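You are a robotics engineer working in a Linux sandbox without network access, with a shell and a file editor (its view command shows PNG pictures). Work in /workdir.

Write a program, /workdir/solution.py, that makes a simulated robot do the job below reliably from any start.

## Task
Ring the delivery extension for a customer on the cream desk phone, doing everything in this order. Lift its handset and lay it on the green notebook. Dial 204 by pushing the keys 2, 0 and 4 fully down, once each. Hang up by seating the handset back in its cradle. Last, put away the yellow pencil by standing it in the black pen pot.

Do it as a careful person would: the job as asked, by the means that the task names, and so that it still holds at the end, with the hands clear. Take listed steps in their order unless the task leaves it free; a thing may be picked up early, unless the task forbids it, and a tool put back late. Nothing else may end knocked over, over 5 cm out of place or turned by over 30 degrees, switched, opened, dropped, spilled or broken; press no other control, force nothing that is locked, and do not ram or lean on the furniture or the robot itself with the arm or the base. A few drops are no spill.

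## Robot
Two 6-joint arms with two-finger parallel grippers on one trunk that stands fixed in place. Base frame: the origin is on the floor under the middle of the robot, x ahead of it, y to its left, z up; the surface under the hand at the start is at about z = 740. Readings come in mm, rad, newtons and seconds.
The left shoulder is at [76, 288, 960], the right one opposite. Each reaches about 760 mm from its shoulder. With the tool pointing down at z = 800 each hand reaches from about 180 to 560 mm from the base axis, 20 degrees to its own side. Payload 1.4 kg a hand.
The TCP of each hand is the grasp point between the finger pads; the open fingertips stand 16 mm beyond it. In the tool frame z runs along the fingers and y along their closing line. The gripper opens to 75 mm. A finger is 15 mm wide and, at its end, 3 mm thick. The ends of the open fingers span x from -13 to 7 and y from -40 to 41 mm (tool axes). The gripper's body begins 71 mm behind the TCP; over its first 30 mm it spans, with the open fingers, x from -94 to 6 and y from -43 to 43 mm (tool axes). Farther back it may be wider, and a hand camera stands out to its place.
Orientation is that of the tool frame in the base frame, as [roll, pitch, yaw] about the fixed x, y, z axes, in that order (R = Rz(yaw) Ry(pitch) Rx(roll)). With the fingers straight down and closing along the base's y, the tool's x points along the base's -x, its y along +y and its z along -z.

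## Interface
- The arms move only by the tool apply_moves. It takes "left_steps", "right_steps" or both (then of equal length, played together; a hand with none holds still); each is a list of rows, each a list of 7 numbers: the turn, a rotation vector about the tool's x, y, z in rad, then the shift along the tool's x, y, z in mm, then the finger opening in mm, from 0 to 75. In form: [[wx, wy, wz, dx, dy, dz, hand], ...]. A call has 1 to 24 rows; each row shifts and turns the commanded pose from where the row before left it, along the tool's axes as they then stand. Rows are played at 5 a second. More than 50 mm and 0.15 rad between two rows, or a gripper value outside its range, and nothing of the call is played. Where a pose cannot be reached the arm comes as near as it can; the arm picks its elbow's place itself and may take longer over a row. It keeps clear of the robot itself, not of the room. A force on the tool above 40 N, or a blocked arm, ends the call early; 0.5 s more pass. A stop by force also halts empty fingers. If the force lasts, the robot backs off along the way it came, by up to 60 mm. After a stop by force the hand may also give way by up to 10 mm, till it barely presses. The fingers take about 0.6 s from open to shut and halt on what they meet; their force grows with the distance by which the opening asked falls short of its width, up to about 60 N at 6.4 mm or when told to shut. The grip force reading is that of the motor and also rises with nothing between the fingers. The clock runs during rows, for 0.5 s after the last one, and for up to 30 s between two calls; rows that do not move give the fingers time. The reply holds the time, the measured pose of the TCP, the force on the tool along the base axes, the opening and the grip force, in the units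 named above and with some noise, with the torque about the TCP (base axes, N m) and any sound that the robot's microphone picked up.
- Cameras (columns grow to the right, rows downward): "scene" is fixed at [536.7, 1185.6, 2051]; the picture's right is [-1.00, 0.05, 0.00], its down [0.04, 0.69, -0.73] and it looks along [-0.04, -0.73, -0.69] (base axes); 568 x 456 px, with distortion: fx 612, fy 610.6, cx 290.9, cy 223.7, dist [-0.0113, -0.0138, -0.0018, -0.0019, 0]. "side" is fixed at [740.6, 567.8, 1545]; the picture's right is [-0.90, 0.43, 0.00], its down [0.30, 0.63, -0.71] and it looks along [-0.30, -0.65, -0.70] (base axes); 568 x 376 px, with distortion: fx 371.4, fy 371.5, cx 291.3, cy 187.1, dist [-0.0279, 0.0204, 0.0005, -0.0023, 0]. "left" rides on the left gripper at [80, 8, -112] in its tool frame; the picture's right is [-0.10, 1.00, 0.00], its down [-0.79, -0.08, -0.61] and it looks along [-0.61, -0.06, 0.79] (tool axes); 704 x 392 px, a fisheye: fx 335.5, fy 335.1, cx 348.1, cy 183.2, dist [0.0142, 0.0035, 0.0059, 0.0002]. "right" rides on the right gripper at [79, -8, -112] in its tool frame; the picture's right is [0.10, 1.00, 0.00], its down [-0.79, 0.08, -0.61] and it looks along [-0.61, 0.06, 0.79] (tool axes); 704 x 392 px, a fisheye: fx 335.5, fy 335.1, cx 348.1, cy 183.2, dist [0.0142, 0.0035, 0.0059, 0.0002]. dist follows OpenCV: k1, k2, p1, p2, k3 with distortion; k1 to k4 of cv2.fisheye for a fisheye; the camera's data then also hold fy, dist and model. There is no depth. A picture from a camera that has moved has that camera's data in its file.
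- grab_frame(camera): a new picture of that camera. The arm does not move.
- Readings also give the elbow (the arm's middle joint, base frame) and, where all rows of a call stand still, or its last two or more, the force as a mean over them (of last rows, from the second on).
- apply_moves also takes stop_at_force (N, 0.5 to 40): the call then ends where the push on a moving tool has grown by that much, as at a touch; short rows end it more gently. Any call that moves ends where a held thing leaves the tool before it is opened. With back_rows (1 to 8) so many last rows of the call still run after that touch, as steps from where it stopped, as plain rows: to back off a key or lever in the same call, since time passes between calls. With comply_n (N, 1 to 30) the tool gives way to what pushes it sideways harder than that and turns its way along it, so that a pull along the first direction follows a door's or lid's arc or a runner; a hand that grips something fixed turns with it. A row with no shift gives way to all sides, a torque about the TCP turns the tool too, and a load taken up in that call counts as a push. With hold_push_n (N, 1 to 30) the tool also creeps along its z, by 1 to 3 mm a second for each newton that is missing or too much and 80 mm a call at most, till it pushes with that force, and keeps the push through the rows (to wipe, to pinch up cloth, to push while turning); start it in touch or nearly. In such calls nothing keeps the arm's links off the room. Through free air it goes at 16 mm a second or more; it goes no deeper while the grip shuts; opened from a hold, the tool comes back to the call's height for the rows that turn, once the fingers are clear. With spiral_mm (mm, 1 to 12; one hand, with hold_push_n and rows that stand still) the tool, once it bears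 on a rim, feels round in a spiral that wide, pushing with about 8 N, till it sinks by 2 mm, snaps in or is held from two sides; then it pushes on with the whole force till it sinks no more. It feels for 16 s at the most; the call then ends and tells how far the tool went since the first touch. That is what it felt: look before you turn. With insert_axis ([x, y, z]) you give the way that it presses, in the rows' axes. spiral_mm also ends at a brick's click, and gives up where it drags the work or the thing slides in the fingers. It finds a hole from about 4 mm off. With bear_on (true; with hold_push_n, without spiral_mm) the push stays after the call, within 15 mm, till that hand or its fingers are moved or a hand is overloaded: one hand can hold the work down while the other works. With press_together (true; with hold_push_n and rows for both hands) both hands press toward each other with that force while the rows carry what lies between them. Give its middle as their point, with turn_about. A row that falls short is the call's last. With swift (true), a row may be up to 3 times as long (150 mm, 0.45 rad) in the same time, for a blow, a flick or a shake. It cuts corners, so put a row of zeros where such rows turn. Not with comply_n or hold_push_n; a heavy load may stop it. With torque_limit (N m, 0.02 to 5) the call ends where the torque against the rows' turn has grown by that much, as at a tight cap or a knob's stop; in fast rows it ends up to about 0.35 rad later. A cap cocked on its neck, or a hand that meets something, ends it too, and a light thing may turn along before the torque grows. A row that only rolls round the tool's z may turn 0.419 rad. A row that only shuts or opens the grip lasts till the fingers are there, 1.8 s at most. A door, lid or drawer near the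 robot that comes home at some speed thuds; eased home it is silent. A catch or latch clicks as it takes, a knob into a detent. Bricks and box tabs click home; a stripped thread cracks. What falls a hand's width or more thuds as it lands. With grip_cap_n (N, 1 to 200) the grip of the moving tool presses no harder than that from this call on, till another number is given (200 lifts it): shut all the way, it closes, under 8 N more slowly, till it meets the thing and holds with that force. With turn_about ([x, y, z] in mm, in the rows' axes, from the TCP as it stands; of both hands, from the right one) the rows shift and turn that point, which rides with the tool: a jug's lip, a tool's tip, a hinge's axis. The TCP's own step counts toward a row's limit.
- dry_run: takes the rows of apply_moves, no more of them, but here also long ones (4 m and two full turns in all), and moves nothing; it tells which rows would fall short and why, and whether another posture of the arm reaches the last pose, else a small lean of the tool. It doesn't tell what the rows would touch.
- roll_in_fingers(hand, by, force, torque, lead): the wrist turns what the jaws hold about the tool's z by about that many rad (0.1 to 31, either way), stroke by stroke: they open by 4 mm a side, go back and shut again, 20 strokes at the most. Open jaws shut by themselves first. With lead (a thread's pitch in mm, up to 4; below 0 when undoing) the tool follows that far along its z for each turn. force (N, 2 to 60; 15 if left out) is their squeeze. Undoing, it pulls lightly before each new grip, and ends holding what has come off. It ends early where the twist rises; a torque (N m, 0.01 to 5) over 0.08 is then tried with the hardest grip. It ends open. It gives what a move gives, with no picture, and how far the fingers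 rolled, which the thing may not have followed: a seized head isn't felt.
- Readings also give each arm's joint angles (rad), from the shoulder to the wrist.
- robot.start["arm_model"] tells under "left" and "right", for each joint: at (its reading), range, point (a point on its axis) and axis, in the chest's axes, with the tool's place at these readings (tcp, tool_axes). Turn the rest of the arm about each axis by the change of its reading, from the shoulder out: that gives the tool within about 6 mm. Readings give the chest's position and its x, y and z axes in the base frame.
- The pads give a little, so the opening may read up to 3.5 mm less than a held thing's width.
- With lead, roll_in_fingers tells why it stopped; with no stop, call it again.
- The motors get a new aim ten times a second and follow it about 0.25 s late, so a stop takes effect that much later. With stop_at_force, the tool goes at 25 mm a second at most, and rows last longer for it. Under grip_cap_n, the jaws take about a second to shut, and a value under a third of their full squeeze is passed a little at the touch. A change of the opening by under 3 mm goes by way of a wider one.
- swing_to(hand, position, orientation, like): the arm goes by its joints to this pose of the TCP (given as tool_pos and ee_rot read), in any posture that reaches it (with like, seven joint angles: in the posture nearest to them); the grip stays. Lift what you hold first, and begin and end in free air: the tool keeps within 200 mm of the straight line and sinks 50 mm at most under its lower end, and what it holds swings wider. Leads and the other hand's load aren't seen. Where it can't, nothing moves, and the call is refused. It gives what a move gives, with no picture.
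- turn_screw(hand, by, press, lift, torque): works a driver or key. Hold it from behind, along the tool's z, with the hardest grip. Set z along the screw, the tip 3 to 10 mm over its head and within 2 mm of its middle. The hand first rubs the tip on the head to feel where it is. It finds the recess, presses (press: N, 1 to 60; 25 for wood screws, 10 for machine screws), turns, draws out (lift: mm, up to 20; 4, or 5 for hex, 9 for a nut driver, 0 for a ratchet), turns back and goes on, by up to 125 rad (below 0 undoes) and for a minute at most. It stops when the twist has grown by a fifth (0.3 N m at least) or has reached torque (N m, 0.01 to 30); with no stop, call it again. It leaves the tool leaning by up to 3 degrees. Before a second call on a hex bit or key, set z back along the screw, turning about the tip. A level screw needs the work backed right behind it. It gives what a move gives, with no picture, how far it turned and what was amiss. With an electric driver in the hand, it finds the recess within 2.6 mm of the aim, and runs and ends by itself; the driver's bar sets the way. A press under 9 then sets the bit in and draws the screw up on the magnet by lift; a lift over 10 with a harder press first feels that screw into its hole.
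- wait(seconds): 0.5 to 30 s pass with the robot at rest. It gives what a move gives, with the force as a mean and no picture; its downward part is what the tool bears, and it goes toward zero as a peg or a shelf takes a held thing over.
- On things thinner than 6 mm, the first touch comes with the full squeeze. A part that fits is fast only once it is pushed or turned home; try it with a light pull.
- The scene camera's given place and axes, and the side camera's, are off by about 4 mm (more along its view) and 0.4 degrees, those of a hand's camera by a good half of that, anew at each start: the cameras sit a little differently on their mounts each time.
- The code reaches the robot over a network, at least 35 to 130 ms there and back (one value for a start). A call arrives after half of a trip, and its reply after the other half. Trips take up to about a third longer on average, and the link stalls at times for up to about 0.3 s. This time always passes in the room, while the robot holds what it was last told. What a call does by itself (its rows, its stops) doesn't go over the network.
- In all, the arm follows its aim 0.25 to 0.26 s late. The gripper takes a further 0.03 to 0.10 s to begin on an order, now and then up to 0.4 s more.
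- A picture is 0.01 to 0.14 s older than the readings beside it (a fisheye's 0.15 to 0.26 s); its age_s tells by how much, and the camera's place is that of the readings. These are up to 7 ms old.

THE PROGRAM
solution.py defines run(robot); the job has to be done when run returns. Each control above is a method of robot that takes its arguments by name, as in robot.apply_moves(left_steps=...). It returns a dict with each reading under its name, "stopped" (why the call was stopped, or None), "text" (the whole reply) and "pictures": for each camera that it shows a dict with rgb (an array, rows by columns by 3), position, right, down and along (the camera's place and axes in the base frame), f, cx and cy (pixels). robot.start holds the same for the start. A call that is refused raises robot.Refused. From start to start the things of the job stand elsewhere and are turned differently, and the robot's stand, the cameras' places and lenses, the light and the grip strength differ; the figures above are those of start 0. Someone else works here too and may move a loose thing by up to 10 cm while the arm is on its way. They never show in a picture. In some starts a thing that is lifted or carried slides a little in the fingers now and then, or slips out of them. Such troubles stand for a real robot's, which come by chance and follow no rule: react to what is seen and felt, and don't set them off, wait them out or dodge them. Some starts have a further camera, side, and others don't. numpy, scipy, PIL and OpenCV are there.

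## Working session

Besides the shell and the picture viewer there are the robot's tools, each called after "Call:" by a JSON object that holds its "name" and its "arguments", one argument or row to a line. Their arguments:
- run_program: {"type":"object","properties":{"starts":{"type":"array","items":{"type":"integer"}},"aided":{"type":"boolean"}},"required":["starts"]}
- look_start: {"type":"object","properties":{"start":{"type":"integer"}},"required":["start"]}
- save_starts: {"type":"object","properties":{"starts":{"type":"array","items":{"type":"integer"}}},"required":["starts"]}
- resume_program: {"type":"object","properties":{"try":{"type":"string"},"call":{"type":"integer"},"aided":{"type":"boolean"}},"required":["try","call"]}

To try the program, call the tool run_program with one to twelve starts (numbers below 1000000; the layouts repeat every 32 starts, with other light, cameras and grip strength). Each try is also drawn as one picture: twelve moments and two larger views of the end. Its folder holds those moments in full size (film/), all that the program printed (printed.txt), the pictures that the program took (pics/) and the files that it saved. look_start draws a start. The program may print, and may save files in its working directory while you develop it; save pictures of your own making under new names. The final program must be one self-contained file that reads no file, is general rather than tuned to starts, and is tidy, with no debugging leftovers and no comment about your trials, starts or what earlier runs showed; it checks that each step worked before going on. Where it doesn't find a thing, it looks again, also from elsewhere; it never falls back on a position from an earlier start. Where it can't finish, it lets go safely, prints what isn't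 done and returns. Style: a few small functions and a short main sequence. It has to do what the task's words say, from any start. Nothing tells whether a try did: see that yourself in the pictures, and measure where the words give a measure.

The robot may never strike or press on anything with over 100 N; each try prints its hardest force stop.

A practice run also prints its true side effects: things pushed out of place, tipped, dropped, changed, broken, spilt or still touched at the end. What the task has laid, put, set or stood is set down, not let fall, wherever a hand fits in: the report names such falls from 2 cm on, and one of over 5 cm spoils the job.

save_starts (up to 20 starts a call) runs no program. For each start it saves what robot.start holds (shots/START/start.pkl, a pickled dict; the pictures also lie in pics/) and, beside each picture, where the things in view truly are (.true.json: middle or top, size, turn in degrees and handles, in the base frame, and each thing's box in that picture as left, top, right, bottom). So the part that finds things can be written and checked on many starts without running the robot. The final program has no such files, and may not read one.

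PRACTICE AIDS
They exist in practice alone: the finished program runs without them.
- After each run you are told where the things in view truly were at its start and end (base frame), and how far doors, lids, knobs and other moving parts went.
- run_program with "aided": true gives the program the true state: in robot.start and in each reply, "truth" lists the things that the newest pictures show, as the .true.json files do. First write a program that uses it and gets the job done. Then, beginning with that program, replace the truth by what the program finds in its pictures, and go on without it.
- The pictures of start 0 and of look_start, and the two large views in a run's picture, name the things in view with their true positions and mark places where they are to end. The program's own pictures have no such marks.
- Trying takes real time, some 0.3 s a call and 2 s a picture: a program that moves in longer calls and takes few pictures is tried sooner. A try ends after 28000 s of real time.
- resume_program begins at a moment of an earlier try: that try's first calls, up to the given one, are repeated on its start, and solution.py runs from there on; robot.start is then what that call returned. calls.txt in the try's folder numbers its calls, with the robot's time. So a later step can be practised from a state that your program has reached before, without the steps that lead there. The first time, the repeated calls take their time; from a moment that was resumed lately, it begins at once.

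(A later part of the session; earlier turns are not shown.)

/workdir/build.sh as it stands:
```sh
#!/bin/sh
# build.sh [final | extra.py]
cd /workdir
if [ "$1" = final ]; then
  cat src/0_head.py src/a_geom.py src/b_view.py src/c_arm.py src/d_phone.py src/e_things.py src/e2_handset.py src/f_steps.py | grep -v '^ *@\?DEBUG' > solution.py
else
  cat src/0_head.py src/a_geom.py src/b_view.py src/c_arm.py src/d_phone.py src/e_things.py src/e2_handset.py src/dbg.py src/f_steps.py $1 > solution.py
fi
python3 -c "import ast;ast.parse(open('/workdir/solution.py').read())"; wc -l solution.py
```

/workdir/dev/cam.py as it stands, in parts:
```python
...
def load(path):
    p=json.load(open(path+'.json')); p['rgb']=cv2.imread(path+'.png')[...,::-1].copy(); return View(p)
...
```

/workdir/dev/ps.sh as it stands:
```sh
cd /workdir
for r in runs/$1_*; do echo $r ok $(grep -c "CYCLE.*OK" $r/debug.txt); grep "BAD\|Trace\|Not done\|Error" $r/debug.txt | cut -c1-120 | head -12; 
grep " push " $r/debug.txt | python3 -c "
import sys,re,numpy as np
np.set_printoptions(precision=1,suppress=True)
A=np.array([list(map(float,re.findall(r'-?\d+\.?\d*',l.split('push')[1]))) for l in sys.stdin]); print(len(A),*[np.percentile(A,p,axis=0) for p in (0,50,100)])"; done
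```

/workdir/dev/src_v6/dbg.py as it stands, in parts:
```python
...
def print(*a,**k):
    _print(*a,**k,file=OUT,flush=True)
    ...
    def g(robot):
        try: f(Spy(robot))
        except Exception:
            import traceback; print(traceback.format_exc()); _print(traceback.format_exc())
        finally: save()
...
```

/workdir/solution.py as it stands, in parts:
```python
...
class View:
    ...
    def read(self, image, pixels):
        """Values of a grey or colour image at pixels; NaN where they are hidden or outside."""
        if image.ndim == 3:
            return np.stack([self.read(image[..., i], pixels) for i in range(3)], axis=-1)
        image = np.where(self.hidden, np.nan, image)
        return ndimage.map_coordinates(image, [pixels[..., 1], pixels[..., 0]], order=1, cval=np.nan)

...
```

Call:
{"name": "run_program", "arguments": {
  "starts": [242,229,236]
}}

```text
start 242: the program ran to its end; ended at 830 s after 787 calls; force stops 0; side effects: none; picture: runs/038_start242/film.png
truly, at the start (base frame, mm): coaching phone handset middle [681.0, 139.0, 856.0], turned -90.0 degrees; notebook middle [362.0, 312.0, 746.0], turned -56.0 degrees; coaching phone two key middle [676.0, 36.0, 823.0], slid to 0.0 (shut 0.0, open 2.0); coaching phone zero key middle [641.0, 36.0, 780.0], slid to 0.0 (shut 0.0, open 2.0); coaching phone four key middle [665.0, 57.0, 809.0], slid to 0.0 (shut 0.0, open 2.0); coaching phone cradle top [696.0, 139.0, 844.0], turned -90.0 degrees; pencil middle [350.0, -41.0, 743.0], turned -180.0 degrees; pen pot middle [398.0, -224.0, 787.0], turned -70.0 degrees; ballpoint middle [373.0, -220.0, 805.0], turned 20.0 degrees; ballpoint middle [415.0, -205.0, 805.0], turned 20.0 degrees;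 sponge middle [560.0, -260.0, 756.0]; ticket card middle [570.0, -430.0, 740.0], turned -87.0 degrees; mug middle [590.0, -120.0, 787.0], turned 20.0 degrees; ink pad middle [714.0, -270.0, 748.0], turned -90.0 degrees; extension card middle [560.0, -590.0, 740.0], turned -94.0 degrees; pencil middle [715.0, -445.0, 743.0], turned 178.0 degrees
truly, at the end (base frame, mm): coaching phone handset middle [365.0, 303.0, 777.0], turned -71.0 degrees; notebook middle [362.0, 312.0, 746.0], turned -56.0 degrees; coaching phone two key middle [677.0, 36.0, 823.0], slid to 0.0 (shut 0.0, open 2.0); coaching phone zero key middle [642.0, 36.0, 780.0], slid to 0.0 (shut 0.0, open 2.0); coaching phone four key middle [665.0, 57.0, 809.0], slid to 0.0 (shut 0.0, open 2.0); coaching phone cradle top [697.0, 139.0, 844.0], turned -90.0 degrees; pencil middle [350.0, -41.0, 743.0], turned -180.0 degrees; pen pot middle [398.0, -224.0, 787.0], turned -70.0 degrees; ballpoint middle [373.0, -220.0, 805.0], turned 20.0 degrees; ballpoint middle [415.0, -205.0, 805.0], turned 20.0 degrees; sponge middle [560.0, -260.0, 756.0]
truly, parts that move: coaching phone two key slides from 0 (shut) to 2 (open) mm: 0 at the start, 0 to 0 on the way, 0 at the end; coaching phone zero key slides from 0 (shut) to 2 (open) mm: 0 at the start, 0 to 0 on the way, 0 at the end; coaching phone four key slides from 0 (shut) to 2 (open) mm: 0 at the start, 0 to 0 on the way, 0 at the end; coaching phone redial key slides from 0 (shut) to 2 (open) mm: 0 at the start, 0 to 0 on the way, 0 at the end; coaching phone star key slides from 0 (shut) to 2 (open) mm: 0 at the start, 0 to 0 on the way, 0 at the end; coaching phone seven key slides from 0 (shut) to 2 (open) mm: 0 at the start, 0 to 0 on the way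, 0 at the end; coaching phone mail key slides from 0 (shut) to 2 (open) mm: 0 at the start, 0 to 0 on the way, 0 at the end; coaching phone eight key slides from 0 (shut) to 2 (open) mm: 0 at the start, 0 to 0 on the way, 0 at the end
[ WARN:0@292.729] global loadsave.cpp:1063 imwrite_ Unsupported depth image for selected encoder is fallbacked to CV_8U.

start 229: the program ran to its end; ended at 811 s after 700 calls; force stops 0; side effects: none; picture: runs/038_start229/film.png
truly, at the start (base frame, mm): coaching phone handset middle [681.0, 89.0, 856.0], turned -90.0 degrees; notebook middle [390.0, 212.0, 746.0], turned 179.0 degrees; coaching phone two key middle [676.0, -14.0, 823.0], slid to 0.0 (shut 0.0, open 2.0); coaching phone zero key middle [641.0, -14.0, 780.0], slid to 0.0 (shut 0.0, open 2.0); coaching phone four key middle [665.0, 7.0, 809.0], slid to 0.0 (shut 0.0, open 2.0); coaching phone cradle top [696.0, 89.0, 844.0], turned -90.0 degrees; pencil middle [350.0, -91.0, 743.0], turned -180.0 degrees; pen pot middle [421.0, -159.0, 787.0], turned 21.0 degrees; ballpoint middle [418.0, -184.0, 805.0], turned 112.0 degrees; ballpoint middle [402.0, -143.0, 805.0], turned 112.0 degrees; sponge middle [560.0, -310.0, 756.0]; mug middle [590.0, -170.0, 787.0], turned 20.0 degrees; ticket card middle [570.0, -480.0, 740.0], turned -87.0 degrees; ink pad middle [714.0, -320.0, 748.0], turned -90.0 degrees; coaching phone speaker key middle [641.0, -69.0, 780.0], slid to 0.0 (shut 0.0, open 2.0); coaching phone mute key middle [658.0, -69.0, 801.0], slid to 0.0 (shut 0.0, open 2.0)
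truly, at the end (base frame, mm): coaching phone handset middle [384.0, 206.0, 772.0], turned -166.0 degrees; notebook middle [390.0, 212.0, 746.0], turned 179.0 degrees; coaching phone two key middle [677.0, -14.0, 823.0], slid to 0.0 (shut 0.0, open 2.0); coaching phone zero key middle [641.0, -13.0, 780.0], slid to 0.0 (shut 0.0, open 2.0); coaching phone four key middle [665.0, 7.0, 809.0], slid to 0.0 (shut 0.0, open 2.0); coaching phone cradle top [697.0, 89.0, 844.0], turned -90.0 degrees; pencil middle [350.0, -91.0, 743.0], turned -180.0 degrees; pen pot middle [421.0, -159.0, 787.0], turned 21.0 degrees; ballpoint middle [418.0, -184.0, 805.0], turned 112.0 degrees; ballpoint middle [402.0, -143.0, 805.0], turned 112.0 degrees; sponge middle [560.0, -310.0, 756.0]; mug middle [590.0, -170.0, 787.0], turned 20.0 degrees
truly, parts that move: coaching phone two key slides from 0 (shut) to 2 (open) mm: 0 at the start, 0 to 0 on the way, 0 at the end; coaching phone zero key slides from 0 (shut) to 2 (open) mm: 0 at the start, 0 to 0 on the way, 0 at the end; coaching phone four key slides from 0 (shut) to 2 (open) mm: 0 at the start, 0 to 0 on the way, 0 at the end; coaching phone speaker key slides from 0 (shut) to 2 (open) mm: 0 at the start, 0 to 0 on the way, 0 at the end; coaching phone mute key slides from 0 (shut) to 2 (open) mm: 0 at the start, 0 to 0 on the way, 0 at the end; coaching phone redial key slides from 0 (shut) to 2 (open) mm: 0 at the start, 0 to 0 on the way, 0 at the end; coaching phone star key slides from 0 (shut) to 2 (open) mm: 0 at the start, 0 to 0 on the way, 0 at the end; coaching phone seven key slides from 0 (shut) to 2 (open) mm: 0 at the start, 0 to 0 on the way, 0 at the end
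[ WARN:0@337.126] global loadsave.cpp:1063 imwrite_ Unsupported depth image for selected encoder is fallbacked to CV_8U.

start 236: the program ran to its end; ended at 467 s after 431 calls; force stops 0; side effects: none; picture: runs/038_start236/film.png
truly, at the start (base frame, mm): coaching phone handset middle [731.0, 89.0, 856.0], turned -90.0 degrees; notebook middle [442.0, 162.0, 746.0], turned -93.0 degrees; coaching phone two key middle [726.0, -14.0, 823.0], slid to 0.0 (shut 0.0, open 2.0); coaching phone zero key middle [691.0, -14.0, 780.0], slid to 0.0 (shut 0.0, open 2.0); coaching phone four key middle [715.0, 7.0, 809.0], slid to 0.0 (shut 0.0, open 2.0); coaching phone cradle top [746.0, 89.0, 844.0], turned -90.0 degrees; pencil middle [400.0, -91.0, 743.0], turned 180.0 degrees; pen pot middle [475.0, -216.0, 787.0], turned 90.0 degrees; ballpoint middle [453.0, -228.0, 805.0], turned 180.0 degrees; ballpoint middle [497.0, -229.0, 805.0], turned 180.0 degrees
truly, at the end (base frame, mm): coaching phone handset middle [439.0, 155.0, 772.0], turned -100.0 degrees; notebook middle [442.0, 162.0, 746.0], turned -93.0 degrees; coaching phone two key middle [736.0, -8.0, 823.0], slid to 0.0 (shut 0.0, open 2.0); coaching phone zero key middle [701.0, -3.0, 780.0], slid to 0.0 (shut 0.0, open 2.0); coaching phone four key middle [727.0, 15.0, 809.0], slid to 0.0 (shut 0.0, open 2.0); coaching phone cradle top [769.0, 92.0, 844.0], turned -97.0 degrees; pencil middle [400.0, -91.0, 743.0], turned 180.0 degrees; pen pot middle [475.0, -216.0, 787.0], turned 90.0 degrees; ballpoint middle [453.0, -228.0, 805.0], turned 180.0 degrees; ballpoint middle [497.0, -229.0, 805.0], turned 180.0 degrees
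truly, parts that move: coaching phone two key slides from 0 (shut) to 2 (open) mm: 0 at the start, 0 to 0 on the way, 0 at the end; coaching phone zero key slides from 0 (shut) to 2 (open) mm: 0 at the start, 0 to 0 on the way, 0 at the end; coaching phone four key slides from 0 (shut) to 2 (open) mm: 0 at the start, 0 to 0 on the way, 0 at the end; coaching phone redial key slides from 0 (shut) to 2 (open) mm: 0 at the start, 0 to 0 on the way, 0 at the end; coaching phone star key slides from 0 (shut) to 2 (open) mm: 0 at the start, 0 to 0 on the way, 0 at the end; coaching phone seven key slides from 0 (shut) to 2 (open) mm: 0 at the start, 0 to 0 on the way, 0 at the end; coaching phone mail key slides from 0 (shut) to 2 (open) mm: 0 at the start, 0 to 0 on the way, 0 at the end; coaching phone eight key slides from 0 (shut) to 2 (open) mm: 0 at the start, 0 to 0 on the way, 0 at the end
[ WARN:0@293.265] global loadsave.cpp:1063 imwrite_ Unsupported depth image for selected encoder is fallbacked to CV_8U.
```

```bash
cd /workdir; sh dev/ps.sh 038; grep "CYCLE\| push " runs/038_start236/debug.txt | cut -c1-90; python3 - <<'E'
import cv2,numpy as np
T=[cv2.imread(f'runs/038_start{s}/tiles.png',0) for s in (242,229,236)]
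W=max(t.shape[1] for t in T)
cv2.imwrite('dev/g.png',np.vstack([np.pad(t,((0,4),(0,W-t.shape[1]))) for t in T]))
E
```

```text
runs/038_start229 ok 14
[501] CYCLE 9 [0, 1, 2] [0, 1, 4] BAD 1.62
30 [ 1.   4.5  0.  -1.8 -2.7  6.4] [ 1.   4.5  0.  -0.6 -0.6  7.9] [ 1.   4.5  5.   1.8  6.8 12.7]
runs/038_start236 ok 2
[211] CYCLE 2 [2, 0, 1] [2] BAD 10.41
[237] CYCLE 3 [0, 1, 2] [2] BAD 11.1
[262] CYCLE 4 [1, 2, 0] [2] BAD 11.86
[287] CYCLE 5 [2, 0, 1] [2] BAD 12.45
[339] CYCLE 6 [0, 1, 2] [0, 0, 0] BAD 13.68
[376] CYCLE 7 [1, 2, 0] [0, 0, 0] BAD 13.53
[427] CYCLE 8 [2, 0, 1] [0, 0, 2] BAD 14.26
10 [ 0.   4.5  0.  -2.6 -1.3  6.2] [ 0.5  4.5  0.  -1.7  0.5  8.7] [ 1.   4.5  5.   1.2  9.  13.9]
runs/038_start242 ok 14
[367] CYCLE 5 [2, 0, 1] [0, 1, 4] BAD 2.37
30 [ 1.   4.5  0.  -2.6 -3.8  5.8] [ 1.   4.5  1.  -0.9  0.8  8.6] [ 1.   4.5  5.   1.8 11.5 14.9]
[114]  push 1 4.5 0 [ 1.2 -0.4  7.6]
[122]  push 1 4.5 0 [-2.6 -0.9  8.8]
[128] CYCLE 0 [0, 1, 2] [0, 1, 2] OK 0.0
[159]  push 1 4.5 0 [-1.8 -0.2  8.5]
[180]  push 1 4.5 4 [-2.3  2.6 12. ]
[185] CYCLE 1 [1, 2, 0] [0, 1, 2] OK 8.43
[211] CYCLE 2 [2, 0, 1] [2] BAD 10.41
[237] CYCLE 3 [0, 1, 2] [2] BAD 11.1
[262] CYCLE 4 [1, 2, 0] [2] BAD 11.86
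[287] CYCLE 5 [2, 0, 1] [2] BAD 12.45
[321]  push 0 4.5 2 [-1.3  3.1 10.7]
[334]  push 0 4.5 1 [-1.7  2.7  9.5]
[339] CYCLE 6 [0, 1, 2] [0, 0, 0] BAD 13.68
[362]  push 0 4.5 0 [0.  1.2 7.4]
[371]  push 0 4.5 0 [-2.2 -1.3  6.6]
[376] CYCLE 7 [1, 2, 0] [0, 0, 0] BAD 13.53
[398]  push 0 4.5 0 [ 0.2 -1.2  6.2]
[421]  push 1 4.5 5 [-1.7  9.  13.9]
[427] CYCLE 8 [2, 0, 1] [0, 0, 2] BAD 14.26
```

View /workdir/dev/g.png

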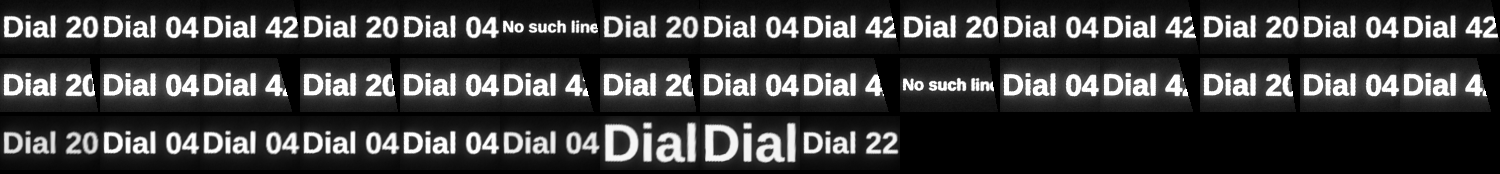

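```bash
cd /workdir; for s in 242 229; do grep "BAD\| push " runs/038_start$s/debug.txt | sed 's/ push 1 4.5//' | cut -c1-60 | paste - - - ; done
```

```text
[109]  1 [0.1 2.2 9.4]	[126]  2 [-0.3 -1.2  7.9]	[158]  0 [0.9 1.4 7.4]
[176]  2 [-1.4  2.2 10.4]	[203]  1 [-1.7  1.   9.7]	[221]  3 [-1.9  1.  10.5]
[253]  3 [-1.  -3.8  9.2]	[268]  1 [-1.5  0.7  8.4]	[295]  0 [0.4 0.6 6.9]
[320]  5 [-1.8  5.9 12.2]	[344]  0 [-1.4 -1.5  6.5]	[362]  3 [-2.1  1.3  9.7]
[367] CYCLE 5 [2, 0, 1] [0, 1, 4] BAD 2.37	[389]  0 [ 0.5 -0.8  7.7]	[404]  1 [-1.2 -2.2  7.3]
[429]  0 [-0.4 -1.9  7.3]	[438]  0 [-0.4 -2.1  7.3]	[467]  1 [-2.6  1.2  8.7]
[483]  2 [-1.2  2.9 11.6]	[509]  0 [ 1.8 -1.9  5.8]	[521]  1 [0.6 1.8 8. ]
[550]  0 [ 1.4 -0.1  6.7]	[569]  3 [-1.7  3.2 10.6]	[605]  2 [-2.1  1.1  9.5]
[630]  5 [-2.  11.5 14.9]	[672]  5 [-1.6  9.5 14.6]	[684]  1 [-0.4 -2.   8.7]
[717]  3 [-0.8 -1.8  8.1]	[727]  0 [-0.8 -2.7  8. ]	[765]  4 [-0.4  4.3 11.6]
[775]  0 [ 0.8 -0.3  8.3]		
[119]  5 [-1.4  6.8 12.7]	[140]  3 [-0.5  0.7  8.9]	[174]  1 [-0.4  0.2  8.1]
[190]  2 [-0.6  0.8  8.6]	[214]  0 [-1.2 -0.8  8.6]	[227]  1 [-0.6  0.1  9.1]
[253]  0 [ 0.6 -0.6  7.6]	[266]  1 [-1.6  1.   9.8]	[290]  0 [ 0.5 -1.   6.8]
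[298]  0 [-0.6 -0.7  8.8]	[334]  4 [-1.8  3.5 11.2]	[343]  0 [ 1.6 -1.3  6.8]
[371]  0 [ 0.6 -1.7  6.4]	[380]  0 [-1.3 -2.6  8.6]	[412]  2 [-1.5  2.1  9.7]
[421]  0 [-0.4 -1.   8.1]	[445]  0 [-1.2 -1.4  7.8]	[455]  0 [0.7 1.5 6.7]
[487]  2 [-0.8 -1.9  7. ]	[497]  0 [ 0.  -2.6  7.3]	[501] CYCLE 9 [0, 1, 2] [0, 1, 4] BAD 1.62
[522]  0 [ 1.1 -1.9  6.8]	[531]  0 [-1.1 -2.7  6.5]	[558]  0 [-1.3 -0.3  7.8]
[567]  0 [ 1.  -2.6  6.8]	[593]  0 [1.8 1.8 6.9]	[609]  2 [-0.4  2.1  9.3]
[636]  1 [-1.1  1.9  8.9]	[652]  2 [-0.4  2.3 10.4]	[676]  0 [-0.9 -1.5  6.9]
[689]  1 [-0.1 -1.6  7.4]		
```

```bash
cd /workdir; cp -r src dev/src_tap; cp dev/src_v6/*.py src/; ./build.sh final; cat > dev/js.py <<'E'
import sys,pickle,glob,numpy as np
np.set_printoptions(precision=1,suppress=True,linewidth=200)
J=[0,1,3,4,5,6]
for d in sorted(glob.glob('runs/022_*')+glob.glob('runs/024_*')):
    L=pickle.load(open(d+'/log.pkl','rb'))['log']; out=[]
    for s in ('left','right'):
        inc=[]
        for (n0,k0,o0),(n,k,o) in zip(L,L[1:]):
            if n=='apply_moves' and s+'_steps' in k and len(k[s+'_steps'])==1 and s+'_joint angles' in o0:
                r=k[s+'_steps'][0]
                dq=(np.array(o[s+'_joint angles'])-o0[s+'_joint angles'])[J]*1000
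                if np.linalg.norm(r[3:6])<2.6: inc.append((np.linalg.norm(r[3:6]),dq[1],np.linalg.norm(np.array(o[s+'_tool_pos'])-o0[s+'_tool_pos'])))
        inc=np.array(inc); key=inc[inc[:,0]<1.7] if len(inc) else inc
        if len(key)>8: out+=[s,len(key),'shoulder',np.percentile(key[:,1],[10,50,90,100]),'tip',np.percentile(key[:,2],[50,90,100]),'stuck %.2f'%np.mean(key[:,1]<1.5)]
    print(d[-3:],*out)
E
python3 dev/js.py
```

```text
1158 solution.py
224 right 28 shoulder [ 1.7  5.   7.  10. ] tip [1.  1.9 2.1] stuck 0.11
225 right 28 shoulder [0.  4.5 7.  7. ] tip [0.8 2.  2.4] stuck 0.18
226 right 26 shoulder [ 0.   6.5  9.  11. ] tip [0.8 2.  2.7] stuck 0.19
227 right 26 shoulder [ 0.5  4.5 10.5 14. ] tip [0.7 2.2 2.6] stuck 0.19
228 right 26 shoulder [ 2.   5.5  9.  11. ] tip [0.7 1.8 2.5] stuck 0.04
229 right 27 shoulder [1.2 5.  6.4 7. ] tip [0.9 1.7 2.6] stuck 0.11
230 right 27 shoulder [ 0.6  5.   9.  10. ] tip [0.9 1.8 2.2] stuck 0.15
231 right 26 shoulder [0.5 5.  8.  9. ] tip [0.9 1.6 2.5] stuck 0.15
232 left 27 shoulder [0.6 3.  7.  9. ] tip [0.9 2.1 2.7] stuck 0.19
233 right 28 shoulder [ 1.4  4.  10.  19. ] tip [0.7 2.3 3.1] stuck 0.11
234 right 29 shoulder [ 0.  7. 11. 12.] tip [0.7 1.9 2.7] stuck 0.17
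235 right 27 shoulder [ 0.6  5.   9.  14. ] tip [0.8 2.1 4.1] stuck 0.15
236 right 29 shoulder [ 2.8  6.  10.  15. ] tip [1.3 2.2 5.9] stuck 0.00
237 right 29 shoulder [ 0.   4.   9.2 11. ] tip [0.9 2.  3.4] stuck 0.21
238 right 25 shoulder [ 1.  7. 11. 11.] tip [1.  2.  2.4] stuck 0.16
239 right 26 shoulder [ 1.5  5.  11.  12. ] tip [0.6 2.  4.4] stuck 0.12
240 right 30 shoulder [1.9 4.  7.  8. ] tip [1.3 1.9 2.4] stuck 0.10
241 right 26 shoulder [ 1.   5.   8.5 13. ] tip [0.7 1.8 2.1] stuck 0.15
242 right 54 shoulder [ 1.3  5.  10.7 19. ] tip [0.7 2.4 3.2] stuck 0.11
243 right 26 shoulder [ 2.   5.5  9.  12. ] tip [1.1 2.  2.7] stuck 0.04
244 right 28 shoulder [ 1.7  5.   8.3 18. ] tip [0.8 1.7 2.5] stuck 0.11
245 right 25 shoulder [ 3.   7.   8.6 11. ] tip [0.7 1.7 1.9] stuck 0.08
```

```bash
cd /workdir; grep -n -i "debug\|truth\|open(\|pickle\|trial\b\|start [0-9]" solution.py; python3 -m pyflakes solution.py 2>&1 | head; python3 - <<'E'
import ast,re
s=open('/workdir/solution.py').read(); t=ast.parse(s)
names=[n.name for n in ast.walk(t) if isinstance(n,(ast.FunctionDef,ast.ClassDef))]+[x.id for n in t.body if isinstance(n,ast.Assign) for x in n.targets if isinstance(x,ast.Name)]
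print('unused',[n for n in names if len(re.findall(r'\b'+n+r'\b',s))<2])
for f in ast.walk(t):
    if isinstance(f,ast.FunctionDef):
        st={x.id for x in ast.walk(f) if isinstance(x,ast.Name) and isinstance(x.ctx,ast.Store)}|{a.arg for a in f.args.args}
        ld={x.id for x in ast.walk(f) if isinstance(x,ast.Name) and isinstance(x.ctx,ast.Load)}
        if st-ld-{'_','self'}: print(f.name,st-ld)
print(max(len(l) for l in s.split('\n')))
import importlib.util; sp=importlib.util.spec_from_file_location('s','/workdir/solution.py'); m=importlib.util.module_from_spec(sp); sp.loader.exec_module(m); print('ok')
E
cp solution.py dev/final_v6.py
```

```text
484:    return max(trials, key=lambda trial: trial[0])
740:    for _, T in sorted(trials, key=lambda trial: -trial[0]):
756:        score, T = max(trials, key=lambda trial: trial[0])
python3.13: No module named pyflakes
unused ['run']
124
ok
```

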